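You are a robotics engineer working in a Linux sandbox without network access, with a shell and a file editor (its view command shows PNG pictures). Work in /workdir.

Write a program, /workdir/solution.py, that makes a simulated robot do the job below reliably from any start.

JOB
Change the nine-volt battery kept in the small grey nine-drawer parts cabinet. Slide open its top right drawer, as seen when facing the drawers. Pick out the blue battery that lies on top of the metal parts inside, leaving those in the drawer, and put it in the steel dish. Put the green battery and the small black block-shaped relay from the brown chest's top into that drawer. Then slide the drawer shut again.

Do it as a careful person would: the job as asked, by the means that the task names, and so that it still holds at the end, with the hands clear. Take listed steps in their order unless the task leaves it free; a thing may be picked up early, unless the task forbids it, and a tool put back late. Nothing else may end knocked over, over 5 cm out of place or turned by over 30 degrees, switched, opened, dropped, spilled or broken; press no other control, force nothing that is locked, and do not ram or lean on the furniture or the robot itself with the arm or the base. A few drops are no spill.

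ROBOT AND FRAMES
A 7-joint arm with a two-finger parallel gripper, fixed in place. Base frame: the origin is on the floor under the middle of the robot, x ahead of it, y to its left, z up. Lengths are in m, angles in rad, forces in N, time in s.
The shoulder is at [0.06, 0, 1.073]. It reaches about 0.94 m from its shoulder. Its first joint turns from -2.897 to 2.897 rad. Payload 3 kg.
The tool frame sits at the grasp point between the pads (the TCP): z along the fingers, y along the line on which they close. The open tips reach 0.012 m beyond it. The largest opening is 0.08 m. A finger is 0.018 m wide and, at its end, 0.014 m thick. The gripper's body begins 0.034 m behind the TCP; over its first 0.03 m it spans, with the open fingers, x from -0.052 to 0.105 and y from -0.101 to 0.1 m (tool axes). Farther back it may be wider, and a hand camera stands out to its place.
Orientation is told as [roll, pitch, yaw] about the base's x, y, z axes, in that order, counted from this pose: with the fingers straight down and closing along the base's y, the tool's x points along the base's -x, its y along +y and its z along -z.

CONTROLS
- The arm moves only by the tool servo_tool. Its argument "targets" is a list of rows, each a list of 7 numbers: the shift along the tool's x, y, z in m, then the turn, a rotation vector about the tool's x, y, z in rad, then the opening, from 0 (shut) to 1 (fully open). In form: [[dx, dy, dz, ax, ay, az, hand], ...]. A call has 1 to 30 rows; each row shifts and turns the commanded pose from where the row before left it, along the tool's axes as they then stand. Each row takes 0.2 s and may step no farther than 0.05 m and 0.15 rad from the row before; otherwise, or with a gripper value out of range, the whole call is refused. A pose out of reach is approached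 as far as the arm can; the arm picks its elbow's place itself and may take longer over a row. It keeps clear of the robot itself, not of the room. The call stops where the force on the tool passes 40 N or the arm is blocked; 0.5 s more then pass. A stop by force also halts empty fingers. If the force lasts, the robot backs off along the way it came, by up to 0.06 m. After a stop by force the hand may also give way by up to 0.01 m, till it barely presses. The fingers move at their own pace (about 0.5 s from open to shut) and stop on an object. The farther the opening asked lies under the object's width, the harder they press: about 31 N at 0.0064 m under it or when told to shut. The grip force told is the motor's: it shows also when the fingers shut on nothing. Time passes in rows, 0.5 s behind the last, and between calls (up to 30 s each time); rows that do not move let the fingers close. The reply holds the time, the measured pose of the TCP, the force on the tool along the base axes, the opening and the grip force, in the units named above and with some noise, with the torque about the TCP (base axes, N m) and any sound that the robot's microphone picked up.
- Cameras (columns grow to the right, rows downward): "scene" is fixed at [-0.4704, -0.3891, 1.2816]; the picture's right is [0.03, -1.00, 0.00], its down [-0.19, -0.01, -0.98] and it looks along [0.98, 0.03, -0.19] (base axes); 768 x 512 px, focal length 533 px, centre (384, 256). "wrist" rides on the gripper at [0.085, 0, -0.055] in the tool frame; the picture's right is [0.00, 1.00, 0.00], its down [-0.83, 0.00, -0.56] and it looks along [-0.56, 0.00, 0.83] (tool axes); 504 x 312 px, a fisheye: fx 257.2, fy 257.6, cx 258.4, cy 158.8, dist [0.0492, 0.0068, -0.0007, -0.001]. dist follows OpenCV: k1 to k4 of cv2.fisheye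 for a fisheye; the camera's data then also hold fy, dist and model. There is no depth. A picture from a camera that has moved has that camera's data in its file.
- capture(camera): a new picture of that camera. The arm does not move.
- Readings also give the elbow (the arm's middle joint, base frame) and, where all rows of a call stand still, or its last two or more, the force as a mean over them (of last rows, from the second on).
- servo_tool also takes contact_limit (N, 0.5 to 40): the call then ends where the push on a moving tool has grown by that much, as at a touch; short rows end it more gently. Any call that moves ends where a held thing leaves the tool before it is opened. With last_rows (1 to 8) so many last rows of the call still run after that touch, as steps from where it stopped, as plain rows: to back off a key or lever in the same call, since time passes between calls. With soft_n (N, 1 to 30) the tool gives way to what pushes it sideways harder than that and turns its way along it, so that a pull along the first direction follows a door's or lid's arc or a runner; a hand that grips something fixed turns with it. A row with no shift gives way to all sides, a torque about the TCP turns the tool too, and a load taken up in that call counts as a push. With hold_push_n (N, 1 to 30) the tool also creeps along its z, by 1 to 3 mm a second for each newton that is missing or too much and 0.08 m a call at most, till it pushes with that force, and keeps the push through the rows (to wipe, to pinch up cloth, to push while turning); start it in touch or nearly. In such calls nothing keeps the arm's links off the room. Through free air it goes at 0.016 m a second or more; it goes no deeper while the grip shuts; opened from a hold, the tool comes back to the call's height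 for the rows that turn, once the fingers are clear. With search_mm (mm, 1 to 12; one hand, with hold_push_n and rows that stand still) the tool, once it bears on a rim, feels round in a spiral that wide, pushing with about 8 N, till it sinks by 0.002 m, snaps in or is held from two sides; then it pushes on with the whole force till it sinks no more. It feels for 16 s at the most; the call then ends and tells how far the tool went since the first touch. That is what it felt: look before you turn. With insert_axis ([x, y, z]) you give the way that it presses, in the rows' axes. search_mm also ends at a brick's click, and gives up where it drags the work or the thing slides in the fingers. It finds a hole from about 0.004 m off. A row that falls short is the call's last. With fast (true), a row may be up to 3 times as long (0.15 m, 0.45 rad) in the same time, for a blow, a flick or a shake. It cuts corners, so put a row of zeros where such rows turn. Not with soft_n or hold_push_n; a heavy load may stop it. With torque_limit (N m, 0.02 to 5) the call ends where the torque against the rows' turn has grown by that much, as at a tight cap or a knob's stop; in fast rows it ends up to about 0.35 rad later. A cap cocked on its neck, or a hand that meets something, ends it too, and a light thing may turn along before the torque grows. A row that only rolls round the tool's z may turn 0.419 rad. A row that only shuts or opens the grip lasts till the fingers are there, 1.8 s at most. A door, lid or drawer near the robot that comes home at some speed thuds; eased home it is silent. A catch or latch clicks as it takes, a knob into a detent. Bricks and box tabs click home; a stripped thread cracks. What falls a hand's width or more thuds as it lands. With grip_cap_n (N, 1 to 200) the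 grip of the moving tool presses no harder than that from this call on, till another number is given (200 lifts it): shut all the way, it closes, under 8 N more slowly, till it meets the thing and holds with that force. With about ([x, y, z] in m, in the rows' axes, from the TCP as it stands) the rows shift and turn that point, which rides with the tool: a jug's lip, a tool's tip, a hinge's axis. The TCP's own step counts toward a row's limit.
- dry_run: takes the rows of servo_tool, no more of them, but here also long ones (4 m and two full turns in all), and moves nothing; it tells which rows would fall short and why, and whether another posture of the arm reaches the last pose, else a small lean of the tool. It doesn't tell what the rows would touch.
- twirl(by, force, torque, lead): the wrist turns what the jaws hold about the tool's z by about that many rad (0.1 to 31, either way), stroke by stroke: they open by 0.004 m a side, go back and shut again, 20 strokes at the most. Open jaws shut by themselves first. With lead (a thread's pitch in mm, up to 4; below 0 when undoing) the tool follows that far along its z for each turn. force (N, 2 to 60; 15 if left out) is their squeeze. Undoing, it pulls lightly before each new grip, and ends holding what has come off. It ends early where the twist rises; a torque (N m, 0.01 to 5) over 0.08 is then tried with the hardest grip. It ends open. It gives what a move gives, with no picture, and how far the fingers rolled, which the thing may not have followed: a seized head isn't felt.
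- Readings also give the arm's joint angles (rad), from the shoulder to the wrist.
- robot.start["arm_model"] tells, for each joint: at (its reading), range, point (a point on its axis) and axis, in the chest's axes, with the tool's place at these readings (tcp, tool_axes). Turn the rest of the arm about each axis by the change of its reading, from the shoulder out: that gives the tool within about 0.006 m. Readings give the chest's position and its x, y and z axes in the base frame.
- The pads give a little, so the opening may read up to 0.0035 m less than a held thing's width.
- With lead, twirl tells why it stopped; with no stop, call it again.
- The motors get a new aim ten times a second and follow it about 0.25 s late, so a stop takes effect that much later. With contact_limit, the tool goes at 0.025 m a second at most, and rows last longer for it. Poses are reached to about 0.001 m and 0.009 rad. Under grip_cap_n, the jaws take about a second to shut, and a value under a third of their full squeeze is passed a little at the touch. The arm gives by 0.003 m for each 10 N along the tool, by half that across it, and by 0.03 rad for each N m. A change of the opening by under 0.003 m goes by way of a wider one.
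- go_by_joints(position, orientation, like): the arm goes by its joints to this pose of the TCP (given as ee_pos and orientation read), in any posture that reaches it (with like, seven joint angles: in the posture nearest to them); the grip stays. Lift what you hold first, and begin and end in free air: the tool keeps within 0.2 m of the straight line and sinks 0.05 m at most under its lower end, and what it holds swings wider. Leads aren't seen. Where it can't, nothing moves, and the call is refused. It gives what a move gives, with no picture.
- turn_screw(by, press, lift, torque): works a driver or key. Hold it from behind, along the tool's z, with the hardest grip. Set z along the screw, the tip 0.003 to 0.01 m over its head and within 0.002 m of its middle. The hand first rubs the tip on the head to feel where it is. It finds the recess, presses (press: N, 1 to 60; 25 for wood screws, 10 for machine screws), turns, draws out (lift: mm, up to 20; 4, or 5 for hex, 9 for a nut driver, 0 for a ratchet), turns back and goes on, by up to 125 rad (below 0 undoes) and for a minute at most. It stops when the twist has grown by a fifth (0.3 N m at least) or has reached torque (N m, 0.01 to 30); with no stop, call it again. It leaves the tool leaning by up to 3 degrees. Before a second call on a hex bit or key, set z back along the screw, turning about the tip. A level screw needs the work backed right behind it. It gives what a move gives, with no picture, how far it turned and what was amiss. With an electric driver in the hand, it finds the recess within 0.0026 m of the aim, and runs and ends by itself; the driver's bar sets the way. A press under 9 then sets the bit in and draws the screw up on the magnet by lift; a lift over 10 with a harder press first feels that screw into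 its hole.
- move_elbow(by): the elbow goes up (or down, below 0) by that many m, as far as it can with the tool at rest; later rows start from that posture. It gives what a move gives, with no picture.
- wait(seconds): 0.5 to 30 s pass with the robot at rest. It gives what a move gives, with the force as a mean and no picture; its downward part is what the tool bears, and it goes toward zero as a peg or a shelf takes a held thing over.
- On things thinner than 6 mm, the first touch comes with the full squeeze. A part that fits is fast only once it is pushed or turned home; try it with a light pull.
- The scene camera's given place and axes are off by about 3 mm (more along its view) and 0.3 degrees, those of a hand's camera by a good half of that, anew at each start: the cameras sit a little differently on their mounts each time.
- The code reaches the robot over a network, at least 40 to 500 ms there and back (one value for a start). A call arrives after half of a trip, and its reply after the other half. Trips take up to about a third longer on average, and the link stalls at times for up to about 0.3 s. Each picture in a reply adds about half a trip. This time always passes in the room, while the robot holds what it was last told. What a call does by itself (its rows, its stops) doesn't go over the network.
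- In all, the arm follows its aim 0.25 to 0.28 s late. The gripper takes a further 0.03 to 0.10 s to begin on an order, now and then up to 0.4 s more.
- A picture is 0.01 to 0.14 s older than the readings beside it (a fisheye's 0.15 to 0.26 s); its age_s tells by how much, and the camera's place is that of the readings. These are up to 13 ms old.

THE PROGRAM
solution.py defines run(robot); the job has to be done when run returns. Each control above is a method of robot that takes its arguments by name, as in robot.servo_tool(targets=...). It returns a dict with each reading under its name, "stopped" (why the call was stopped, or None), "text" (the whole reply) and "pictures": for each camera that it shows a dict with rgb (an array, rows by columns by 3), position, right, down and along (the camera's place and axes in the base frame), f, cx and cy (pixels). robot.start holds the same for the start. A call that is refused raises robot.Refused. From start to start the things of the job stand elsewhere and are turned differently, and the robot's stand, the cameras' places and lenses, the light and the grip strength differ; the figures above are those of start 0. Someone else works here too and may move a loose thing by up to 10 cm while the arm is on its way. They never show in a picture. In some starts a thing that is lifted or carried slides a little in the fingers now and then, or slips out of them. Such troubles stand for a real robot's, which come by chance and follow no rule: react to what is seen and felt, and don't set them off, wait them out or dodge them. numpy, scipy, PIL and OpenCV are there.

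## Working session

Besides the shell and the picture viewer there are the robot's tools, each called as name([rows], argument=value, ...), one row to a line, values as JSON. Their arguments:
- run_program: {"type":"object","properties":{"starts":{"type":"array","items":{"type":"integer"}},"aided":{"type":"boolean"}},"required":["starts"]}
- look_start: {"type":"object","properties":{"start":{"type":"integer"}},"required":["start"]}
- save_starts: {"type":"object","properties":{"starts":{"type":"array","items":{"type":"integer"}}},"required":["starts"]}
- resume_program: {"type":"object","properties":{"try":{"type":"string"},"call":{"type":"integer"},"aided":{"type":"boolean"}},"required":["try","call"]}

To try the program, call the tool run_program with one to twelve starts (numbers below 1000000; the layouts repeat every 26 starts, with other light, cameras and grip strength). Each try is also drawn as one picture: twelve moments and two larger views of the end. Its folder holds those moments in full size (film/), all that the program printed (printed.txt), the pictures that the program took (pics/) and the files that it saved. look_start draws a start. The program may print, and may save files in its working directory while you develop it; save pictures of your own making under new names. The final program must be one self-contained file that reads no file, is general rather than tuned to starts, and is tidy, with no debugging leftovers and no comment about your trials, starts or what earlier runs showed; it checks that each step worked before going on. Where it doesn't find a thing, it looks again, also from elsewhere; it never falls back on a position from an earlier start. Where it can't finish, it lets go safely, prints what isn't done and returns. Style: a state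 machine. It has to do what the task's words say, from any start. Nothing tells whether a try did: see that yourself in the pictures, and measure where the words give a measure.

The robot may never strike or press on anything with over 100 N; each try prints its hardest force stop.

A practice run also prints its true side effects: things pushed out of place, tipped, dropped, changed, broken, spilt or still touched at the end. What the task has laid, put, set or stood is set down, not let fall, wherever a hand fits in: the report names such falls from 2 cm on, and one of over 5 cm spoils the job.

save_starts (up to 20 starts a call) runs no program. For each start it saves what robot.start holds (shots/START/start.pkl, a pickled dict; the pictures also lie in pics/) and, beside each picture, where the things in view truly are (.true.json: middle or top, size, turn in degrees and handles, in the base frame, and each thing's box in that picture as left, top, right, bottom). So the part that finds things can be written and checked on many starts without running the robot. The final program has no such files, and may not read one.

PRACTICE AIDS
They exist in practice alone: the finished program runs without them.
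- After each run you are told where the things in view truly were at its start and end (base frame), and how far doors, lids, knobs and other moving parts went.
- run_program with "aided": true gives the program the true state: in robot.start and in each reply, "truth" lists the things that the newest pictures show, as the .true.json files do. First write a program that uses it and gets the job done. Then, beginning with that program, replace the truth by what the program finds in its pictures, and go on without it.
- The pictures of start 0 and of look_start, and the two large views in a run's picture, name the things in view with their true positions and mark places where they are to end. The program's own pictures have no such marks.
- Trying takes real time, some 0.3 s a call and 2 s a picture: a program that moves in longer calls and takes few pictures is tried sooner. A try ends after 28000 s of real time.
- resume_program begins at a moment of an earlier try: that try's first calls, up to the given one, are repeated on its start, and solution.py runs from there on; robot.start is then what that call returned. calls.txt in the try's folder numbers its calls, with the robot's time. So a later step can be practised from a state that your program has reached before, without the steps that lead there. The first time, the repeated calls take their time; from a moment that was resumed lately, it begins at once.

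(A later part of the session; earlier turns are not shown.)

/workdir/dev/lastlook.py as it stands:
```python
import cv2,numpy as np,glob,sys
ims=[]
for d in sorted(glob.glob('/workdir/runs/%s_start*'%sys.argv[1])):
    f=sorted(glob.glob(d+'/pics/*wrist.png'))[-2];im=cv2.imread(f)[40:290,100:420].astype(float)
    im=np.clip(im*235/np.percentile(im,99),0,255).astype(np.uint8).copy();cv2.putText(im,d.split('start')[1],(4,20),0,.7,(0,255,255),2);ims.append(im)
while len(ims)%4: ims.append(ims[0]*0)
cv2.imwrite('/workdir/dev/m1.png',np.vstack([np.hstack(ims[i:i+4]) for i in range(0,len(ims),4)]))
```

```bash
cd /workdir && n=$(ls runs | tail -1 | cut -c1-3) && echo $n && python dev/lastlook.py $n
```

```text
049
```

View /workdir/dev/m1.png

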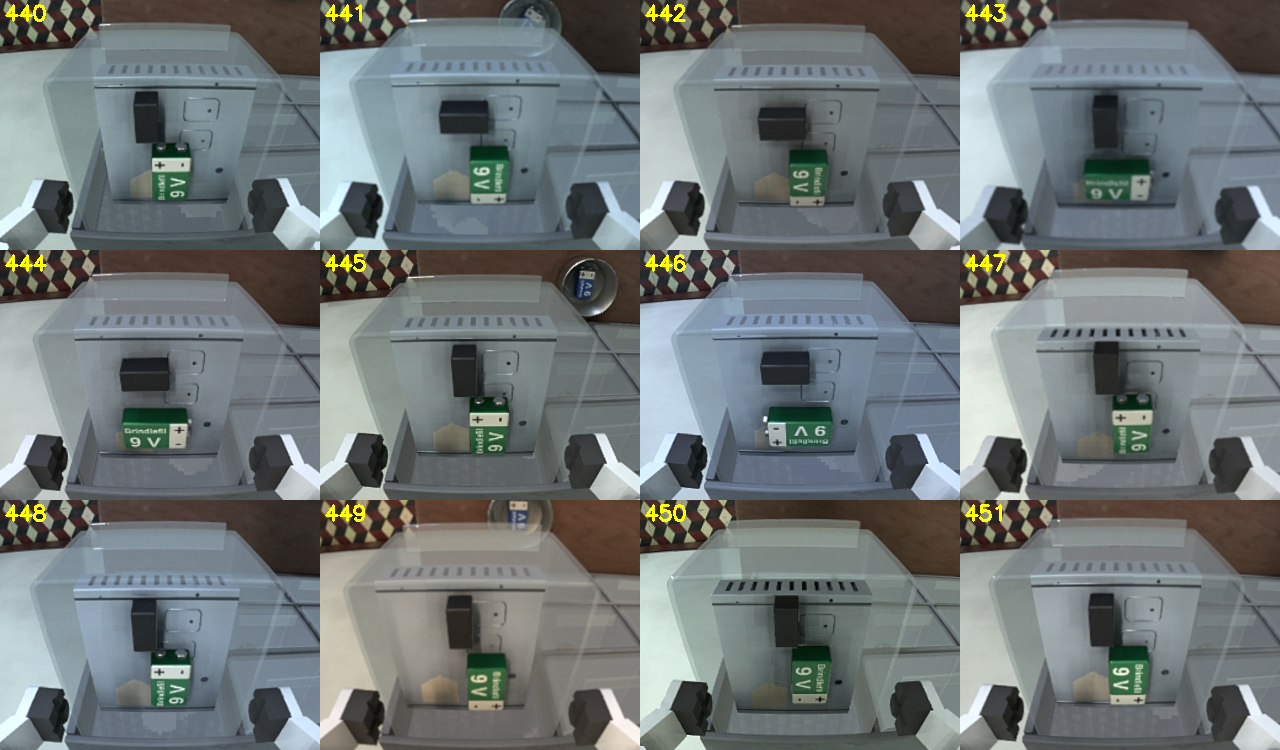

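run_program(starts=[452,453,454,455,456,457,458,459,460,461,462,463])

```text
start 452: the program ran to its end; ended at 176 s after 81 calls; force stops 0; side effects: none; picture: runs/050_start452/film.png
truly, at the start (base frame, m): top right parts cabinet drawer middle [0.484, 0.626, 1.032], slid to 0.0 (shut 0.0, open 0.125); blue nine-volt battery middle [0.471, 0.613, 1.067], turned -135.0 degrees; steel dish middle [0.22, 0.692, 0.82], turned 49.0 degrees; green nine-volt battery middle [0.223, 0.523, 0.808], turned -2.0 degrees; black relay middle [0.335, 0.371, 0.808], turned -87.0 degrees
truly, at the end (base frame, m): top right parts cabinet drawer middle [0.484, 0.626, 1.032], slid to -0.0 (shut 0.0, open 0.125); blue nine-volt battery middle [0.218, 0.691, 0.812], turned -136.0 degrees; steel dish middle [0.22, 0.692, 0.82], turned 49.0 degrees; middle middle parts cabinet drawer middle [0.392, 0.718, 0.935], slid to 0.0 (shut 0.0, open 0.125); green ring choke middle [0.393, 0.719, 0.915], turned -115.0 degrees; top middle parts cabinet drawer middle [0.392, 0.718, 1.032], slid to 0.0 (shut 0.0, open 0.125); middle left parts cabinet drawer middle [0.301, 0.809, 0.935], slid to 0.0 (shut 0.0, open 0.125); blue electrolytic capacitor middle [0.302, 0.81, 1.019], turned -105.0 degrees; top left parts cabinet drawer middle [0.301, 0.809, 1.032], slid to 0.0 (shut 0.0, open 0.125); bottom middle parts cabinet drawer middle [0.392, 0.718, 0.838], slid to 0.0 (shut 0.0, open 0.125); bottom left parts cabinet drawer middle [0.301, 0.809, 0.838], slid to 0.0 (shut 0.0, open 0.125); black electrolytic capacitor middle [0.302, 0.81, 0.827], turned -135.0 degrees; small green circuit board middle [0.071, 0.721, 0.806], turned -60.0 degrees; middle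 right parts cabinet drawer middle [0.484, 0.626, 0.935], slid to 0.0 (shut 0.0, open 0.125); bottom right parts cabinet drawer middle [0.484, 0.626, 0.838], slid to 0.0 (shut 0.0, open 0.125); yellow film capacitor middle [0.485, 0.627, 0.819], turned -125.0 degrees
truly, parts that move: top right parts cabinet drawer slides from 0 (shut) to 125 (open) mm: 0 at the start, 0 to 121.6 on the way, -0 at the end; top middle parts cabinet drawer slides from 0 (shut) to 125 (open) mm: 0 at the start, 0 to 0 on the way, 0 at the end; top left parts cabinet drawer slides from 0 (shut) to 125 (open) mm: 0 at the start, 0 to 0 on the way, 0 at the end; middle middle parts cabinet drawer slides from 0 (shut) to 125 (open) mm: 0 at the start, 0 to 0 on the way, 0 at the end; middle right parts cabinet drawer slides from 0 (shut) to 125 (open) mm: 0 at the start, 0 to 0 on the way, 0 at the end; middle left parts cabinet drawer slides from 0 (shut) to 125 (open) mm: 0 at the start, 0 to 0 on the way, 0 at the end; bottom right parts cabinet drawer slides from 0 (shut) to 125 (open) mm: 0 at the start, 0 to 0 on the way, 0 at the end; bottom middle parts cabinet drawer slides from 0 (shut) to 125 (open) mm: 0 at the start, 0 to 0 on the way, 0 at the end
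Done.

start 453: the program ran to its end; ended at 256 s after 122 calls; force stops 0; side effects: none; picture: runs/050_start453/film.png
truly, at the start (base frame, m): top right parts cabinet drawer middle [0.484, 0.626, 1.032], slid to 0.0 (shut 0.0, open 0.125); steel dish middle [0.214, 0.614, 0.82], turned 48.0 degrees; green nine-volt battery middle [0.326, 0.561, 0.808], turned -53.0 degrees; black relay middle [0.377, 0.487, 0.808], turned -158.0 degrees; aluminium power unit middle [0.484, 0.626, 1.047], turned -45.0 degrees
truly, at the end (base frame, m): top right parts cabinet drawer middle [0.484, 0.626, 1.032], slid to -0.0 (shut 0.0, open 0.125); blue nine-volt battery middle [0.213, 0.612, 0.817], turned -134.0 degrees; steel dish middle [0.214, 0.614, 0.82], turned 48.0 degrees; middle middle parts cabinet drawer middle [0.392, 0.718, 0.935], slid to 0.0 (shut 0.0, open 0.125); green ring choke middle [0.394, 0.719, 0.915], turned -115.0 degrees; top middle parts cabinet drawer middle [0.392, 0.718, 1.032], slid to 0.0 (shut 0.0, open 0.125); middle left parts cabinet drawer middle [0.301, 0.809, 0.935], slid to 0.0 (shut 0.0, open 0.125); top left parts cabinet drawer middle [0.301, 0.809, 1.032], slid to 0.0 (shut 0.0, open 0.125); bottom middle parts cabinet drawer middle [0.392, 0.718, 0.838], slid to 0.0 (shut 0.0, open 0.125); bottom left parts cabinet drawer middle [0.301, 0.809, 0.838], slid to 0.0 (shut 0.0, open 0.125); black electrolytic capacitor middle [0.302, 0.81, 0.827], turned -135.0 degrees; small green circuit board middle [0.071, 0.721, 0.806], turned -60.0 degrees; middle right parts cabinet drawer middle [0.484, 0.626, 0.935], slid to 0.0 (shut 0.0, open 0.125); bottom right parts cabinet drawer middle [0.484, 0.626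, 0.838], slid to 0.0 (shut 0.0, open 0.125); yellow film capacitor middle [0.485, 0.627, 0.819], turned -125.0 degrees
truly, parts that move: top right parts cabinet drawer slides from 0 (shut) to 125 (open) mm: 0 at the start, 0 to 124.7 on the way, -0 at the end; top middle parts cabinet drawer slides from 0 (shut) to 125 (open) mm: 0 at the start, 0 to 0 on the way, 0 at the end; top left parts cabinet drawer slides from 0 (shut) to 125 (open) mm: 0 at the start, 0 to 0 on the way, 0 at the end; middle middle parts cabinet drawer slides from 0 (shut) to 125 (open) mm: 0 at the start, 0 to 0 on the way, 0 at the end; middle right parts cabinet drawer slides from 0 (shut) to 125 (open) mm: 0 at the start, 0 to 0 on the way, 0 at the end; middle left parts cabinet drawer slides from 0 (shut) to 125 (open) mm: 0 at the start, 0 to 0 on the way, 0 at the end; bottom right parts cabinet drawer slides from 0 (shut) to 125 (open) mm: 0 at the start, 0 to 0 on the way, 0 at the end; bottom middle parts cabinet drawer slides from 0 (shut) to 125 (open) mm: 0 at the start, 0 to 0 on the way, 0 at the end
The blue battery slipped out of the fingers.
Done.

start 454: the program ran to its end; ended at 269 s after 109 calls; force stops 0; side effects: none; picture: runs/050_start454/film.png
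truly, at the start (base frame, m): top right parts cabinet drawer middle [0.625, 0.556, 1.032], slid to 0.0 (shut 0.0, open 0.125); blue nine-volt battery middle [0.612, 0.542, 1.067], turned -135.0 degrees; steel dish middle [0.276, 0.764, 0.82], turned -155.0 degrees; green nine-volt battery middle [0.415, 0.428, 0.808], turned -171.0 degrees; black relay middle [0.479, 0.534, 0.808], turned -126.0 degrees
truly, at the end (base frame, m): top right parts cabinet drawer middle [0.625, 0.556, 1.032], slid to -0.0 (shut 0.0, open 0.125); blue nine-volt battery middle [0.273, 0.765, 0.812], turned -166.0 degrees; steel dish middle [0.276, 0.765, 0.82], turned -155.0 degrees; green nine-volt battery middle [0.625, 0.567, 1.067], turned -135.0 degrees; black relay middle [0.605, 0.524, 1.066], turned -135.0 degrees; small green circuit board middle [0.212, 0.651, 0.806], turned -60.0 degrees; middle left parts cabinet drawer middle [0.442, 0.739, 0.935], slid to 0.0 (shut 0.0, open 0.125); top left parts cabinet drawer middle [0.442, 0.739, 1.032], slid to 0.0 (shut 0.0, open 0.125); bottom left parts cabinet drawer middle [0.442, 0.739, 0.838], slid to 0.0 (shut 0.0, open 0.125); black electrolytic capacitor middle [0.443, 0.74, 0.827], turned -135.0 degrees; middle middle parts cabinet drawer middle [0.534, 0.647, 0.935], slid to 0.0 (shut 0.0, open 0.125); green ring choke middle [0.535, 0.648, 0.915], turned -115.0 degrees; top middle parts cabinet drawer middle [0.534, 0.647, 1.032], slid to 0.0 (shut 0.0, open 0.125); bottom middle parts cabinet drawer middle [0.534, 0.647, 0.838], slid to 0.0 (shut 0.0, open 0.125); top brown chest drawer middle [0.236, 0.675, 0.642], slid to 0.0 (shut 0.0, open 0.343); middle right parts cabinet drawer middle [0.625, 0.556, 0.935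], slid to 0.0 (shut 0.0, open 0.125)
truly, parts that move: top right parts cabinet drawer slides from 0 (shut) to 125 (open) mm: 0 at the start, 0 to 124.4 on the way, -0 at the end; top middle parts cabinet drawer slides from 0 (shut) to 125 (open) mm: 0 at the start, 0 to 0 on the way, 0 at the end; top left parts cabinet drawer slides from 0 (shut) to 125 (open) mm: 0 at the start, 0 to 0 on the way, 0 at the end; middle middle parts cabinet drawer slides from 0 (shut) to 125 (open) mm: 0 at the start, 0 to 0 on the way, 0 at the end; middle right parts cabinet drawer slides from 0 (shut) to 125 (open) mm: 0 at the start, 0 to 0 on the way, 0 at the end; middle left parts cabinet drawer slides from 0 (shut) to 125 (open) mm: 0 at the start, 0 to 0 on the way, 0 at the end; bottom right parts cabinet drawer slides from 0 (shut) to 125 (open) mm: 0 at the start, 0 to 0 on the way, 0 at the end; bottom middle parts cabinet drawer slides from 0 (shut) to 125 (open) mm: 0 at the start, 0 to 0 on the way, 0 at the end
The blue battery slipped out of the fingers.
Done.

start 455: the program ran to its end; ended at 178 s after 81 calls; force stops 0; side effects: none; picture: runs/050_start455/film.png
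truly, at the start (base frame, m): top right parts cabinet drawer middle [0.625, 0.556, 1.032], slid to 0.0 (shut 0.0, open 0.125); blue nine-volt battery middle [0.613, 0.542, 1.067], turned -135.0 degrees; steel dish middle [0.462, 0.518, 0.82], turned 137.0 degrees; green nine-volt battery middle [0.197, 0.53, 0.808], turned 101.0 degrees; top right parts cabinet drawer inside top [0.626, 0.557, 1.006], turned -45.0 degrees; black relay middle [0.485, 0.317, 0.808], turned 131.0 degrees
truly, at the end (base frame, m): top right parts cabinet drawer middle [0.625, 0.556, 1.032], slid to -0.0 (shut 0.0, open 0.125); blue nine-volt battery middle [0.469, 0.526, 0.812], turned -169.0 degrees; steel dish middle [0.462, 0.524, 0.82], turned 138.0 degrees; top right parts cabinet drawer inside top [0.626, 0.557, 1.006], turned -45.0 degrees; black relay middle [0.604, 0.522, 1.066], turned 135.0 degrees; middle middle parts cabinet drawer middle [0.534, 0.647, 0.935], slid to 0.0 (shut 0.0, open 0.125); top middle parts cabinet drawer middle [0.534, 0.647, 1.032], slid to 0.0 (shut 0.0, open 0.125); green ring choke middle [0.535, 0.648, 0.915], turned -115.0 degrees; middle left parts cabinet drawer middle [0.442, 0.738, 0.935], slid to 0.0 (shut 0.0, open 0.125); bottom middle parts cabinet drawer middle [0.534, 0.647, 0.838], slid to 0.0 (shut 0.0, open 0.125); bottom left parts cabinet drawer middle [0.442, 0.738, 0.838], slid to 0.0 (shut 0.0, open 0.125); black electrolytic capacitor middle [0.443, 0.74, 0.827], turned -135.0 degrees; small green circuit board middle [0.212, 0.651, 0.806], turned -60.0 degrees; middle right parts cabinet drawer middle [0.625, 0.556, 0.935], slid to 0.0 (shut 0.0, open 0.125); finned heat sink middle [0.626, 0.555, 1.021], turned -135.0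 degrees; aluminium power unit middle [0.626, 0.555, 1.047], turned -45.0 degrees
truly, parts that move: top right parts cabinet drawer slides from 0 (shut) to 125 (open) mm: 0 at the start, 0 to 122.9 on the way, -0 at the end; top middle parts cabinet drawer slides from 0 (shut) to 125 (open) mm: 0 at the start, 0 to 0 on the way, 0 at the end; top left parts cabinet drawer slides from 0 (shut) to 125 (open) mm: 0 at the start, 0 to 0 on the way, 0 at the end; middle middle parts cabinet drawer slides from 0 (shut) to 125 (open) mm: 0 at the start, 0 to 0 on the way, 0 at the end; middle right parts cabinet drawer slides from 0 (shut) to 125 (open) mm: 0 at the start, 0 to 0 on the way, 0 at the end; middle left parts cabinet drawer slides from 0 (shut) to 125 (open) mm: 0 at the start, 0 to 0 on the way, 0 at the end; bottom right parts cabinet drawer slides from 0 (shut) to 125 (open) mm: 0 at the start, 0 to 0 on the way, 0 at the end; bottom middle parts cabinet drawer slides from 0 (shut) to 125 (open) mm: 0 at the start, 0 to 0 on the way, 0 at the end
Done.

start 456: the program ran to its end; ended at 177 s after 81 calls; force stops 0; side effects: none; picture: runs/050_start456/film.png
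truly, at the start (base frame, m): top right parts cabinet drawer middle [0.835, 0.051, 1.032], slid to 0.0 (shut 0.0, open 0.125); blue nine-volt battery middle [0.816, 0.05, 1.067], turned 180.0 degrees; steel dish middle [0.571, 0.23, 0.82], turned 53.0 degrees; green nine-volt battery middle [0.511, 0.057, 0.808], turned -9.0 degrees; black relay middle [0.574, 0.092, 0.808], turned 167.0 degrees
truly, at the end (base frame, m): blue nine-volt battery middle [0.568, 0.229, 0.812], turned -179.0 degrees; steel dish middle [0.571, 0.23, 0.82], turned 53.0 degrees; small green circuit board middle [0.61, 0.41, 0.806], turned -105.0 degrees; middle left parts cabinet drawer middle [0.835, 0.309, 0.935], slid to 0.0 (shut 0.0, open 0.125); blue electrolytic capacitor middle [0.836, 0.309, 1.019], turned -150.0 degrees; top left parts cabinet drawer middle [0.835, 0.309, 1.032], slid to 0.0 (shut 0.0, open 0.125); middle middle parts cabinet drawer middle [0.835, 0.18, 0.935], slid to 0.0 (shut 0.0, open 0.125); top middle parts cabinet drawer middle [0.835, 0.18, 1.032], slid to 0.0 (shut 0.0, open 0.125); green ring choke middle [0.836, 0.18, 0.915], turned -160.0 degrees; bottom left parts cabinet drawer middle [0.835, 0.309, 0.838], slid to 0.0 (shut 0.0, open 0.125); black electrolytic capacitor middle [0.836, 0.309, 0.827], turned 180.0 degrees; bottom middle parts cabinet drawer middle [0.835, 0.18, 0.838], slid to 0.0 (shut 0.0, open 0.125); middle right parts cabinet drawer middle [0.835, 0.051, 0.935], slid to 0.0 (shut 0.0, open 0.125); top brown chest drawer middle [0.644, 0.41, 0.642], slid to 0.0 (shut 0.0, open 0.343); bottom right parts cabinet drawer middle [0.835, 0.051, 0.838], slid to 0.0 (shut 0.0, open 0.125); yellow film capacitor middle [0.837,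 0.051, 0.819], turned -170.0 degrees
truly, parts that move: top right parts cabinet drawer slides from 0 (shut) to 125 (open) mm: 0 at the start, 0 to 121.9 on the way, -0 at the end; top middle parts cabinet drawer slides from 0 (shut) to 125 (open) mm: 0 at the start, 0 to 0 on the way, 0 at the end; top left parts cabinet drawer slides from 0 (shut) to 125 (open) mm: 0 at the start, 0 to 0 on the way, 0 at the end; middle middle parts cabinet drawer slides from 0 (shut) to 125 (open) mm: 0 at the start, 0 to 0 on the way, 0 at the end; middle right parts cabinet drawer slides from 0 (shut) to 125 (open) mm: 0 at the start, 0 to 0 on the way, 0 at the end; middle left parts cabinet drawer slides from 0 (shut) to 125 (open) mm: 0 at the start, 0 to 0 on the way, 0 at the end; bottom right parts cabinet drawer slides from 0 (shut) to 125 (open) mm: 0 at the start, 0 to 0 on the way, 0 at the end; bottom middle parts cabinet drawer slides from 0 (shut) to 125 (open) mm: 0 at the start, 0 to 0 on the way, 0 at the end
Done.

start 457: the program ran to its end; ended at 169 s after 80 calls; force stops 0; side effects: none; picture: runs/050_start457/film.png
truly, at the start (base frame, m): top right parts cabinet drawer middle [0.625, 0.485, 1.032], slid to 0.0 (shut 0.0, open 0.125); blue nine-volt battery middle [0.605, 0.463, 1.067], turned -135.0 degrees; steel dish middle [0.347, 0.591, 0.82], turned -131.0 degrees; green nine-volt battery middle [0.285, 0.512, 0.808], turned -79.0 degrees; black relay middle [0.421, 0.234, 0.808], turned 84.0 degrees
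truly, at the end (base frame, m): top right parts cabinet drawer middle [0.625, 0.485, 1.032], slid to -0.0 (shut 0.0, open 0.125); blue nine-volt battery middle [0.346, 0.594, 0.812], turned -136.0 degrees; steel dish middle [0.345, 0.591, 0.82], turned -132.0 degrees; black relay middle [0.605, 0.452, 1.066], turned 45.0 degrees; small green circuit board middle [0.212, 0.58, 0.806], turned -60.0 degrees; middle left parts cabinet drawer middle [0.442, 0.668, 0.935], slid to 0.0 (shut 0.0, open 0.125); top left parts cabinet drawer middle [0.442, 0.668, 1.032], slid to 0.0 (shut 0.0, open 0.125); bottom left parts cabinet drawer middle [0.442, 0.668, 0.838], slid to 0.0 (shut 0.0, open 0.125); black electrolytic capacitor middle [0.443, 0.669, 0.827], turned -135.0 degrees; middle middle parts cabinet drawer middle [0.534, 0.576, 0.935], slid to 0.0 (shut 0.0, open 0.125); bottom middle parts cabinet drawer middle [0.534, 0.576, 0.838], slid to 0.0 (shut 0.0, open 0.125); top brown chest drawer middle [0.236, 0.604, 0.642], slid to 0.0 (shut 0.0, open 0.343); middle right parts cabinet drawer middle [0.625, 0.485, 0.935], slid to 0.0 (shut 0.0, open 0.125); aluminium power unit middle [0.618, 0.477, 1.047], turned -45.0 degrees; bottom right parts cabinet drawer middle [0.625, 0.485, 0.838], slid to 0.0 (shut 0.0, open 0.125); blue screwdriver middle [0.014, 0.863, 0.812], turned -120.0 degrees
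truly, parts that move: top right parts cabinet drawer slides from 0 (shut) to 125 (open) mm: 0 at the start, 0 to 124.6 on the way, -0 at the end; top middle parts cabinet drawer slides from 0 (shut) to 125 (open) mm: 0 at the start, 0 to 0 on the way, 0 at the end; top left parts cabinet drawer slides from 0 (shut) to 125 (open) mm: 0 at the start, 0 to 0 on the way, 0 at the end; middle middle parts cabinet drawer slides from 0 (shut) to 125 (open) mm: 0 at the start, 0 to 0 on the way, 0 at the end; middle right parts cabinet drawer slides from 0 (shut) to 125 (open) mm: 0 at the start, 0 to 0 on the way, 0 at the end; middle left parts cabinet drawer slides from 0 (shut) to 125 (open) mm: 0 at the start, 0 to 0 on the way, 0 at the end; bottom right parts cabinet drawer slides from 0 (shut) to 125 (open) mm: 0 at the start, 0 to 0 on the way, 0 at the end; bottom middle parts cabinet drawer slides from 0 (shut) to 125 (open) mm: 0 at the start, 0 to 0 on the way, 0 at the end
Done.

start 458: the program ran to its end; ended at 226 s after 97 calls; force stops 1, the hardest at 40 N; side effects: none; picture: runs/050_start458/film.png
truly, at the start (base frame, m): top right parts cabinet drawer middle [0.199, 0.785, 1.032], slid to 0.0 (shut 0.0, open 0.125); blue nine-volt battery middle [0.2, 0.766, 1.067], turned -90.0 degrees; steel dish middle [0.033, 0.513, 0.82], turned 96.0 degrees; green nine-volt battery middle [0.269, 0.521, 0.808], turned -109.0 degrees; black relay middle [0.195, 0.599, 0.808], turned -129.0 degrees; top left parts cabinet drawer middle [-0.059, 0.785, 1.032], slid to 0.0 (shut 0.0, open 0.125); top middle parts cabinet drawer middle [0.07, 0.785, 1.032], slid to 0.0 (shut 0.0, open 0.125); blue electrolytic capacitor middle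 [-0.059, 0.786, 1.019], turned -60.0 degrees; aluminium power unit middle [0.2, 0.785, 1.047], turned 0.0 degrees
truly, at the end (base frame, m): top right parts cabinet drawer middle [0.199, 0.785, 1.032], slid to -0.0 (shut 0.0, open 0.125); blue nine-volt battery middle [0.031, 0.512, 0.812], turned -89.0 degrees; steel dish middle [0.032, 0.513, 0.82], turned 96.0 degrees; green nine-volt battery middle [0.192, 0.793, 1.067], turned -89.0 degrees; black relay middle [0.209, 0.749, 1.066], turned -90.0 degrees; middle middle parts cabinet drawer middle [0.07, 0.785, 0.935], slid to 0.0 (shut 0.0, open 0.125); green ring choke middle [0.07, 0.786, 0.915], turned -70.0 degrees; top middle parts cabinet drawer middle [0.07, 0.785, 1.032], slid to 0.0 (shut 0.0, open 0.125); middle left parts cabinet drawer middle [-0.059, 0.785, 0.935], slid to 0.0 (shut 0.0, open 0.125); bottom middle parts cabinet drawer middle [0.07, 0.785, 0.838], slid to 0.0 (shut 0.0, open 0.125); bottom left parts cabinet drawer middle [-0.059, 0.785, 0.838], slid to 0.0 (shut 0.0, open 0.125); black electrolytic capacitor middle [-0.059, 0.786, 0.827], turned -90.0 degrees; small green circuit board middle [-0.16, 0.56, 0.806], turned -15.0 degrees; middle right parts cabinet drawer middle [0.199, 0.785, 0.935], slid to 0.0 (shut 0.0, open 0.125); finned heat sink middle [0.2, 0.784, 1.021], turned -90.0 degrees; aluminium power unit middle [0.2, 0.784, 1.047], turned 0.0 degrees
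truly, parts that move: top right parts cabinet drawer slides from 0 (shut) to 125 (open) mm: 0 at the start, 0 to 124.8 on the way, -0 at the end; top left parts cabinet drawer slides from 0 (shut) to 125 (open) mm: 0 at the start, 0 to 0 on the way, 0 at the end; top middle parts cabinet drawer slides from 0 (shut) to 125 (open) mm: 0 at the start, 0 to 0 on the way, 0 at the end; middle middle parts cabinet drawer slides from 0 (shut) to 125 (open) mm: 0 at the start, 0 to 0 on the way, 0 at the end; middle right parts cabinet drawer slides from 0 (shut) to 125 (open) mm: 0 at the start, 0 to 0 on the way, 0 at the end; middle left parts cabinet drawer slides from 0 (shut) to 125 (open) mm: 0 at the start, 0 to 0 on the way, 0 at the end; bottom right parts cabinet drawer slides from 0 (shut) to 125 (open) mm: 0 at the start, 0 to 0 on the way, 0 at the end; bottom middle parts cabinet drawer slides from 0 (shut) to 125 (open) mm: 0 at the start, 0 to 0 on the way, 0 at the end
Done.

start 459: the program ran to its end; ended at 205 s after 97 calls; force stops 0; side effects: none; picture: runs/050_start459/film.png
truly, at the start (base frame, m): top right parts cabinet drawer middle [0.342, 0.555, 1.032], slid to 0.0004 (shut 0.0, open 0.125); blue nine-volt battery middle [0.34, 0.552, 1.067], turned -135.0 degrees; steel dish middle [0.047, 0.418, 0.82], turned -67.0 degrees; green nine-volt battery middle [0.222, 0.468, 0.808], turned -1.0 degrees; top right parts cabinet drawer inside top [0.343, 0.556, 1.006], turned -45.0 degrees; black relay middle [0.179, 0.318, 0.808], turned -56.0 degrees; aluminium power unit middle [0.349, 0.561, 1.047], turned -45.0 degrees; finned heat sink middle [0.354, 0.566, 1.021], turned -135.0 degrees; top middle parts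 cabinet drawer middle [0.251, 0.647, 1.032], slid to 0.0 (shut 0.0, open 0.125)
truly, at the end (base frame, m): top right parts cabinet drawer middle [0.342, 0.556, 1.032], slid to -0.0 (shut 0.0, open 0.125); blue nine-volt battery middle [0.045, 0.419, 0.812], turned -134.0 degrees; steel dish middle [0.047, 0.418, 0.82], turned -66.0 degrees; green nine-volt battery middle [0.344, 0.57, 1.067], turned -134.0 degrees; black relay middle [0.322, 0.525, 1.066], turned -45.0 degrees; middle right parts cabinet drawer middle [0.342, 0.556, 0.935], slid to 0.0 (shut 0.0, open 0.125); middle middle parts cabinet drawer middle [0.251, 0.647, 0.935], slid to 0.0 (shut 0.0, open 0.125); green ring choke middle [0.252, 0.648, 0.915], turned -115.0 degrees; top middle parts cabinet drawer middle [0.251, 0.647, 1.032], slid to 0.0 (shut 0.0, open 0.125); aluminium power unit middle [0.349, 0.561, 1.047], turned -45.0 degrees; bottom right parts cabinet drawer middle [0.342, 0.556, 0.838], slid to 0.0 (shut 0.0, open 0.125); yellow film capacitor middle [0.343, 0.557, 0.819], turned -125.0 degrees; bottom middle parts cabinet drawer middle [0.251, 0.647, 0.838], slid to 0.0 (shut 0.0, open 0.125); middle left parts cabinet drawer middle [0.159, 0.739, 0.935], slid to 0.0 (shut 0.0, open 0.125); blue electrolytic capacitor middle [0.16, 0.74, 1.019], turned -105.0 degrees; top left parts cabinet drawer middle [0.159, 0.739, 1.032], slid to 0.0 (shut 0.0, open 0.125)
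truly, parts that move: top right parts cabinet drawer slides from 0 (shut) to 125 (open) mm: 0.4 at the start, -0 to 121.8 on the way, -0 at the end; top middle parts cabinet drawer slides from 0 (shut) to 125 (open) mm: 0 at the start, 0 to 0 on the way, 0 at the end; top left parts cabinet drawer slides from 0 (shut) to 125 (open) mm: 0 at the start, 0 to 0 on the way, 0 at the end; middle middle parts cabinet drawer slides from 0 (shut) to 125 (open) mm: 0 at the start, 0 to 0 on the way, 0 at the end; middle right parts cabinet drawer slides from 0 (shut) to 125 (open) mm: 0 at the start, 0 to 0 on the way, 0 at the end; middle left parts cabinet drawer slides from 0 (shut) to 125 (open) mm: 0 at the start, 0 to 0 on the way, 0 at the end; bottom right parts cabinet drawer slides from 0 (shut) to 125 (open) mm: 0 at the start, 0 to 0 on the way, 0 at the end; bottom middle parts cabinet drawer slides from 0 (shut) to 125 (open) mm: 0 at the start, 0 to 0 on the way, 0 at the end
Done.

start 460: the program ran to its end; ended at 225 s after 103 calls; force stops 0; side effects: none; picture: runs/050_start460/film.png
truly, at the start (base frame, m): top right parts cabinet drawer middle [0.199, 0.785, 1.032], slid to 0.0 (shut 0.0, open 0.125); blue nine-volt battery middle [0.2, 0.766, 1.067], turned -90.0 degrees; steel dish middle [0.009, 0.645, 0.82], turned 89.0 degrees; green nine-volt battery middle [0.051, 0.536, 0.808], turned -64.0 degrees; black relay middle [0.163, 0.589, 0.808], turned -76.0 degrees
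truly, at the end (base frame, m): top right parts cabinet drawer middle [0.199, 0.785, 1.032], slid to -0.0 (shut 0.0, open 0.125); blue nine-volt battery middle [0.008, 0.64, 0.812], turned -90.0 degrees; steel dish middle [0.009, 0.644, 0.82], turned 88.0 degrees; black relay middle [0.208, 0.748, 1.065], turned 0.0 degrees; middle middle parts cabinet drawer middle [0.07, 0.785, 0.935], slid to 0.0 (shut 0.0, open 0.125); green ring choke middle [0.07, 0.786, 0.915], turned -70.0 degrees; top middle parts cabinet drawer middle [0.07, 0.785, 1.032], slid to 0.0 (shut 0.0, open 0.125); middle left parts cabinet drawer middle [-0.059, 0.785, 0.935], slid to 0.0 (shut 0.0, open 0.125); top left parts cabinet drawer middle [-0.059, 0.785, 1.032], slid to 0.0 (shut 0.0, open 0.125); bottom middle parts cabinet drawer middle [0.07, 0.785, 0.838], slid to 0.0 (shut 0.0, open 0.125); bottom left parts cabinet drawer middle [-0.059, 0.785, 0.838], slid to 0.0 (shut 0.0, open 0.125); black electrolytic capacitor middle [-0.059, 0.786, 0.827], turned -90.0 degrees; small green circuit board middle [-0.16, 0.56, 0.806], turned -15.0 degrees; middle right parts cabinet drawer middle [0.199, 0.785, 0.935], slid to 0.0 (shut 0.0, open 0.125); finned heat sink middle [0.2, 0.785, 1.021], turned -90.0 degrees; aluminium power unit middle [0.2, 0.785, 1.047], turned 0.0 degrees
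truly, parts that move: top right parts cabinet drawer slides from 0 (shut) to 125 (open) mm: 0 at the start, 0 to 124.2 on the way, -0 at the end; top middle parts cabinet drawer slides from 0 (shut) to 125 (open) mm: 0 at the start, 0 to 0 on the way, 0 at the end; top left parts cabinet drawer slides from 0 (shut) to 125 (open) mm: 0 at the start, 0 to 0 on the way, 0 at the end; middle middle parts cabinet drawer slides from 0 (shut) to 125 (open) mm: 0 at the start, 0 to 0 on the way, 0 at the end; middle right parts cabinet drawer slides from 0 (shut) to 125 (open) mm: 0 at the start, 0 to 0 on the way, 0 at the end; middle left parts cabinet drawer slides from 0 (shut) to 125 (open) mm: 0 at the start, 0 to 0 on the way, 0 at the end; bottom right parts cabinet drawer slides from 0 (shut) to 125 (open) mm: 0 at the start, 0 to 0 on the way, 0 at the end; bottom middle parts cabinet drawer slides from 0 (shut) to 125 (open) mm: 0 at the start, 0 to 0 on the way, 0 at the end
The relay slipped out of the fingers.
The relay slipped out of the fingers.
Done.

start 461: the program ran to its end; ended at 234 s after 103 calls; force stops 0; side effects: none; picture: runs/050_start461/film.png
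truly, at the start (base frame, m): top right parts cabinet drawer middle [0.151, -0.835, 1.032], slid to 0.0 (shut 0.0, open 0.125); blue nine-volt battery middle [0.15, -0.816, 1.067], turned 90.0 degrees; steel dish middle [0.379, -0.674, 0.82], turned -171.0 degrees; green nine-volt battery middle [0.271, -0.666, 0.808], turned 20.0 degrees; top right parts cabinet drawer inside top [0.151, -0.836, 1.006], turned 180.0 degrees; black relay middle [0.085, -0.533, 0.808], turned -5.0 degrees
truly, at the end (base frame, m): top right parts cabinet drawer middle [0.151, -0.835, 1.032], slid to -0.0 (shut 0.0, open 0.125); blue nine-volt battery middle [0.379, -0.671, 0.812], turned 89.0 degrees; steel dish middle [0.379, -0.674, 0.82], turned -171.0 degrees; black relay middle [0.144, -0.801, 1.066], turned -90.0 degrees; middle middle parts cabinet drawer middle [0.28, -0.835, 0.935], slid to 0.0 (shut 0.0, open 0.125); green ring choke middle [0.28, -0.836, 0.915], turned 110.0 degrees; middle left parts cabinet drawer middle [0.409, -0.835, 0.935], slid to 0.0 (shut 0.0, open 0.125); blue electrolytic capacitor middle [0.409, -0.836, 1.019], turned 120.0 degrees; top left parts cabinet drawer middle [0.409, -0.835, 1.032], slid to 0.0 (shut 0.0, open 0.125); bottom middle parts cabinet drawer middle [0.28, -0.835, 0.838], slid to 0.0 (shut 0.0, open 0.125); bottom left parts cabinet drawer middle [0.409, -0.835, 0.838], slid to 0.0 (shut 0.0, open 0.125); black electrolytic capacitor middle [0.409, -0.836, 0.827], turned 90.0 degrees; small green circuit board middle [0.51, -0.61, 0.806], turned 165.0 degrees; middle right parts cabinet drawer middle [0.151, -0.835, 0.935], slid to 0.0 (shut 0.0, open 0.125); finned heat sink middle [0.15, -0.835, 1.021], turned 90.0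 degrees; aluminium power unit middle [0.15, -0.835, 1.047], turned -180.0 degrees
truly, parts that move: top right parts cabinet drawer slides from 0 (shut) to 125 (open) mm: 0 at the start, 0 to 123.7 on the way, -0 at the end; top middle parts cabinet drawer slides from 0 (shut) to 125 (open) mm: 0 at the start, 0 to 0 on the way, 0 at the end; top left parts cabinet drawer slides from 0 (shut) to 125 (open) mm: 0 at the start, 0 to 0 on the way, 0 at the end; middle middle parts cabinet drawer slides from 0 (shut) to 125 (open) mm: 0 at the start, 0 to 0 on the way, 0 at the end; middle right parts cabinet drawer slides from 0 (shut) to 125 (open) mm: 0 at the start, 0 to 0 on the way, 0 at the end; middle left parts cabinet drawer slides from 0 (shut) to 125 (open) mm: 0 at the start, 0 to 0 on the way, 0 at the end; bottom right parts cabinet drawer slides from 0 (shut) to 125 (open) mm: 0 at the start, 0 to 0 on the way, 0 at the end; bottom middle parts cabinet drawer slides from 0 (shut) to 125 (open) mm: 0 at the start, 0 to 0 on the way, 0 at the end
Done.

start 462: the program ran to its end; ended at 171 s after 80 calls; force stops 0; side effects: none; picture: runs/050_start462/film.png
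truly, at the start (base frame, m): top right parts cabinet drawer middle [0.696, 0.485, 1.032], slid to 0.0 (shut 0.0, open 0.125); blue nine-volt battery middle [0.683, 0.471, 1.067], turned -135.0 degrees; steel dish middle [0.443, 0.516, 0.82], turned 17.0 degrees; green nine-volt battery middle [0.489, 0.374, 0.808], turned 92.0 degrees; black relay middle [0.367, 0.477, 0.808], turned 139.0 degrees
truly, at the end (base frame, m): top right parts cabinet drawer middle [0.696, 0.485, 1.032], slid to -0.0 (shut 0.0, open 0.125); blue nine-volt battery middle [0.441, 0.514, 0.812], turned -135.0 degrees; steel dish middle [0.443, 0.516, 0.82], turned 17.0 degrees; green nine-volt battery middle [0.703, 0.492, 1.067], turned 135.0 degrees; black relay middle [0.677, 0.453, 1.066], turned 135.0 degrees; middle middle parts cabinet drawer middle [0.605, 0.576, 0.935], slid to 0.0 (shut 0.0, open 0.125); green ring choke middle [0.606, 0.577, 0.915], turned -115.0 degrees; top middle parts cabinet drawer middle [0.605, 0.576, 1.032], slid to 0.0 (shut 0.0, open 0.125); middle left parts cabinet drawer middle [0.513, 0.668, 0.935], slid to 0.0 (shut 0.0, open 0.125); bottom middle parts cabinet drawer middle [0.605, 0.576, 0.838], slid to 0.0 (shut 0.0, open 0.125); bottom left parts cabinet drawer middle [0.513, 0.668, 0.838], slid to 0.0 (shut 0.0, open 0.125); black electrolytic capacitor middle [0.514, 0.669, 0.827], turned -135.0 degrees; small green circuit board middle [0.283, 0.58, 0.806], turned -60.0 degrees; middle right parts cabinet drawer middle [0.696, 0.485, 0.935], slid to 0.0 (shut 0.0, open 0.125); finned heat sink middle [0.696, 0.484, 1.021], turned -135.0 degrees; aluminium power unit middle [0.696, 0.484, 1.047], turned -45.0 degrees
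truly, parts that move: top right parts cabinet drawer slides from 0 (shut) to 125 (open) mm: 0 at the start, 0 to 124.1 on the way, -0 at the end; top middle parts cabinet drawer slides from 0 (shut) to 125 (open) mm: 0 at the start, 0 to 0 on the way, 0 at the end; top left parts cabinet drawer slides from 0 (shut) to 125 (open) mm: 0 at the start, 0 to 0 on the way, 0 at the end; middle middle parts cabinet drawer slides from 0 (shut) to 125 (open) mm: 0 at the start, 0 to 0 on the way, 0 at the end; middle right parts cabinet drawer slides from 0 (shut) to 125 (open) mm: 0 at the start, 0 to 0 on the way, 0 at the end; middle left parts cabinet drawer slides from 0 (shut) to 125 (open) mm: 0 at the start, 0 to 0 on the way, 0 at the end; bottom right parts cabinet drawer slides from 0 (shut) to 125 (open) mm: 0 at the start, 0 to 0 on the way, 0 at the end; bottom middle parts cabinet drawer slides from 0 (shut) to 125 (open) mm: 0 at the start, 0 to 0 on the way, 0 at the end
Done.

start 463: the program ran to its end; ended at 334 s after 144 calls; force stops 0; side effects: none; picture: runs/050_start463/film.png
truly, at the start (base frame, m): top right parts cabinet drawer middle [0.885, -0.099, 1.032], slid to 0.0 (shut 0.0, open 0.125); blue nine-volt battery middle [0.866, -0.1, 1.067], turned 180.0 degrees; steel dish middle [0.764, 0.135, 0.82], turned 71.0 degrees; green nine-volt battery middle [0.747, -0.012, 0.808], turned -176.0 degrees; black relay middle [0.67, -0.126, 0.808], turned 179.0 degrees
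truly, at the end (base frame, m): top right parts cabinet drawer middle [0.885, -0.099, 1.032], slid to -0.0 (shut 0.0, open 0.125); blue nine-volt battery middle [0.759, 0.136, 0.812], turned 179.0 degrees; steel dish middle [0.763, 0.136, 0.82], turned 69.0 degrees; green nine-volt battery middle [0.894, -0.092, 1.067], turned -180.0 degrees; black relay middle [0.851, -0.107, 1.066], turned -180.0 degrees; middle middle parts cabinet drawer middle [0.885, 0.03, 0.935], slid to 0.0 (shut 0.0, open 0.125); green ring choke middle [0.886, 0.03, 0.915], turned -160.0 degrees; middle left parts cabinet drawer middle [0.885, 0.159, 0.935], slid to 0.0 (shut 0.0, open 0.125); top middle parts cabinet drawer middle [0.885, 0.03, 1.032], slid to 0.0 (shut 0.0, open 0.125); bottom middle parts cabinet drawer middle [0.885, 0.03, 0.838], slid to 0.0 (shut 0.0, open 0.125); bottom left parts cabinet drawer middle [0.885, 0.159, 0.838], slid to 0.0 (shut 0.0, open 0.125); black electrolytic capacitor middle [0.886, 0.159, 0.827], turned 180.0 degrees; small green circuit board middle [0.66, 0.26, 0.806], turned -105.0 degrees; middle right parts cabinet drawer middle [0.885, -0.099, 0.935], slid to 0.0 (shut 0.0, open 0.125); finned heat sink middle [0.884, -0.1, 1.021], turned 180.0 degrees; aluminium power unit middle [0.884, -0.1, 1.047], turned -90.0 degrees
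truly, parts that move: top right parts cabinet drawer slides from 0 (shut) to 125 (open) mm: 0 at the start, 0 to 123.5 on the way, -0 at the end; top middle parts cabinet drawer slides from 0 (shut) to 125 (open) mm: 0 at the start, 0 to 0 on the way, 0 at the end; top left parts cabinet drawer slides from 0 (shut) to 125 (open) mm: 0 at the start, 0 to 0 on the way, 0 at the end; middle middle parts cabinet drawer slides from 0 (shut) to 125 (open) mm: 0 at the start, 0 to 0 on the way, 0 at the end; middle right parts cabinet drawer slides from 0 (shut) to 125 (open) mm: 0 at the start, 0 to 0 on the way, 0 at the end; middle left parts cabinet drawer slides from 0 (shut) to 125 (open) mm: 0 at the start, 0 to 0 on the way, 0 at the end; bottom right parts cabinet drawer slides from 0 (shut) to 125 (open) mm: 0 at the start, 0 to 0 on the way, 0 at the end; bottom middle parts cabinet drawer slides from 0 (shut) to 125 (open) mm: 0 at the start, 0 to 0 on the way, 0 at the end
Setback: the hand has no room for the relay.
Done.
```

run_program(starts=[464,465])

```text
start 464: the program ran to its end; ended at 200 s after 100 calls; force stops 0; side effects: none; picture: runs/051_start464/film.png
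truly, at the start (base frame, m): top right parts cabinet drawer middle [0.625, 0.556, 1.032], slid to 0.0 (shut 0.0, open 0.125); blue nine-volt battery middle [0.613, 0.542, 1.067], turned -135.0 degrees; steel dish middle [0.363, 0.558, 0.82], turned 69.0 degrees; green nine-volt battery middle [0.355, 0.397, 0.808], turned -15.0 degrees; black relay middle [0.487, 0.449, 0.808], turned -75.0 degrees
truly, at the end (base frame, m): top right parts cabinet drawer middle [0.625, 0.556, 1.032], slid to -0.0 (shut 0.0, open 0.125); blue nine-volt battery middle [0.36, 0.556, 0.812], turned -134.0 degrees; steel dish middle [0.363, 0.558, 0.82], turned 69.0 degrees; black relay middle [0.605, 0.524, 1.066], turned -45.0 degrees; middle middle parts cabinet drawer middle [0.534, 0.647, 0.935], slid to 0.0 (shut 0.0, open 0.125); green ring choke middle [0.535, 0.648, 0.915], turned -115.0 degrees; top middle parts cabinet drawer middle [0.534, 0.647, 1.032], slid to 0.0 (shut 0.0, open 0.125); middle left parts cabinet drawer middle [0.442, 0.738, 0.935], slid to 0.0 (shut 0.0, open 0.125); top left parts cabinet drawer middle [0.442, 0.738, 1.032], slid to 0.0 (shut 0.0, open 0.125); bottom middle parts cabinet drawer middle [0.534, 0.647, 0.838], slid to 0.0 (shut 0.0, open 0.125); bottom left parts cabinet drawer middle [0.442, 0.738, 0.838], slid to 0.0 (shut 0.0, open 0.125); black electrolytic capacitor middle [0.443, 0.74, 0.827], turned -135.0 degrees; small green circuit board middle [0.212, 0.651, 0.806], turned -60.0 degrees; middle right parts cabinet drawer middle [0.625, 0.556, 0.935], slid to 0.0 (shut 0.0, open 0.125); finned heat sink middle [0.626, 0.555, 1.021], turned -135.0 degrees; aluminium power unit middle [0.626, 0.555, 1.047], turned -45.0 degrees
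truly, parts that move: top right parts cabinet drawer slides from 0 (shut) to 125 (open) mm: 0 at the start, 0 to 124.3 on the way, -0 at the end; top middle parts cabinet drawer slides from 0 (shut) to 125 (open) mm: 0 at the start, 0 to 0 on the way, 0 at the end; top left parts cabinet drawer slides from 0 (shut) to 125 (open) mm: 0 at the start, 0 to 0 on the way, 0 at the end; middle middle parts cabinet drawer slides from 0 (shut) to 125 (open) mm: 0 at the start, 0 to 0 on the way, 0 at the end; middle right parts cabinet drawer slides from 0 (shut) to 125 (open) mm: 0 at the start, 0 to 0 on the way, 0 at the end; middle left parts cabinet drawer slides from 0 (shut) to 125 (open) mm: 0 at the start, 0 to 0 on the way, 0 at the end; bottom right parts cabinet drawer slides from 0 (shut) to 125 (open) mm: 0 at the start, 0 to 0 on the way, 0 at the end; bottom middle parts cabinet drawer slides from 0 (shut) to 125 (open) mm: 0 at the start, 0 to 0 on the way, 0 at the end
The relay slipped out of the fingers.
The green battery slipped out of the fingers.
Done.

start 465: the program ran to its end; ended at 209 s after 95 calls; force stops 0; side effects: none; picture: runs/051_start465/film.png
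truly, at the start (base frame, m): top right parts cabinet drawer middle [0.885, -0.1, 1.032], slid to 0.0 (shut 0.0, open 0.125); blue nine-volt battery middle [0.866, -0.1, 1.067], turned 180.0 degrees; steel dish middle [0.771, 0.287, 0.82], turned -116.0 degrees; green nine-volt battery middle [0.77, 0.163, 0.808], turned 113.0 degrees; black relay middle [0.673, 0.028, 0.808], turned -132.0 degrees
truly, at the end (base frame, m): top right parts cabinet drawer middle [0.885, -0.1, 1.032], slid to -0.0 (shut 0.0, open 0.125); blue nine-volt battery middle [0.769, 0.29, 0.812], turned 150.0 degrees; steel dish middle [0.771, 0.287, 0.82], turned -116.0 degrees; black relay middle [0.85, -0.108, 1.066], turned -90.0 degrees; small green circuit board middle [0.66, 0.26, 0.806], turned -105.0 degrees; middle left parts cabinet drawer middle [0.885, 0.159, 0.935], slid to 0.0 (shut 0.0, open 0.125); top left parts cabinet drawer middle [0.885, 0.159, 1.032], slid to 0.0 (shut 0.0, open 0.125); bottom left parts cabinet drawer middle [0.885, 0.159, 0.838], slid to 0.0 (shut 0.0, open 0.125); black electrolytic capacitor middle [0.887, 0.159, 0.827], turned 180.0 degrees; middle middle parts cabinet drawer middle [0.885, 0.03, 0.935], slid to 0.0 (shut 0.0, open 0.125); top middle parts cabinet drawer middle [0.885, 0.03, 1.032], slid to 0.0 (shut 0.0, open 0.125); bottom middle parts cabinet drawer middle [0.885, 0.03, 0.838], slid to 0.0 (shut 0.0, open 0.125); top brown chest drawer middle [0.694, 0.26, 0.642], slid to 0.0 (shut 0.0, open 0.343); middle right parts cabinet drawer middle [0.885, -0.1, 0.935], slid to 0.0 (shut 0.0, open 0.125); finned heat sink middle [0.885, -0.1, 1.021], turned 180.0 degrees; aluminium power unit middle [0.885, -0.1, 1.047], turned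 -90.0 degrees
truly, parts that move: top right parts cabinet drawer slides from 0 (shut) to 125 (open) mm: 0 at the start, 0 to 123.5 on the way, -0 at the end; top middle parts cabinet drawer slides from 0 (shut) to 125 (open) mm: 0 at the start, 0 to 0 on the way, 0 at the end; top left parts cabinet drawer slides from 0 (shut) to 125 (open) mm: 0 at the start, 0 to 0 on the way, 0 at the end; middle middle parts cabinet drawer slides from 0 (shut) to 125 (open) mm: 0 at the start, 0 to 0 on the way, 0 at the end; middle right parts cabinet drawer slides from 0 (shut) to 125 (open) mm: 0 at the start, 0 to 0 on the way, 0 at the end; middle left parts cabinet drawer slides from 0 (shut) to 125 (open) mm: 0 at the start, 0 to 0 on the way, 0 at the end; bottom right parts cabinet drawer slides from 0 (shut) to 125 (open) mm: 0 at the start, 0 to 0 on the way, 0 at the end; bottom middle parts cabinet drawer slides from 0 (shut) to 125 (open) mm: 0 at the start, 0 to 0 on the way, 0 at the end
Done.
```

```bash
cd /workdir && python dev/lastlook.py '05[01]' && md5sum solution.py runs/051_start465/solution.py
```

```text
58107b5605115743e488f87bea46c5ca  solution.py
58107b5605115743e488f87bea46c5ca  runs/051_start465/solution.py
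```

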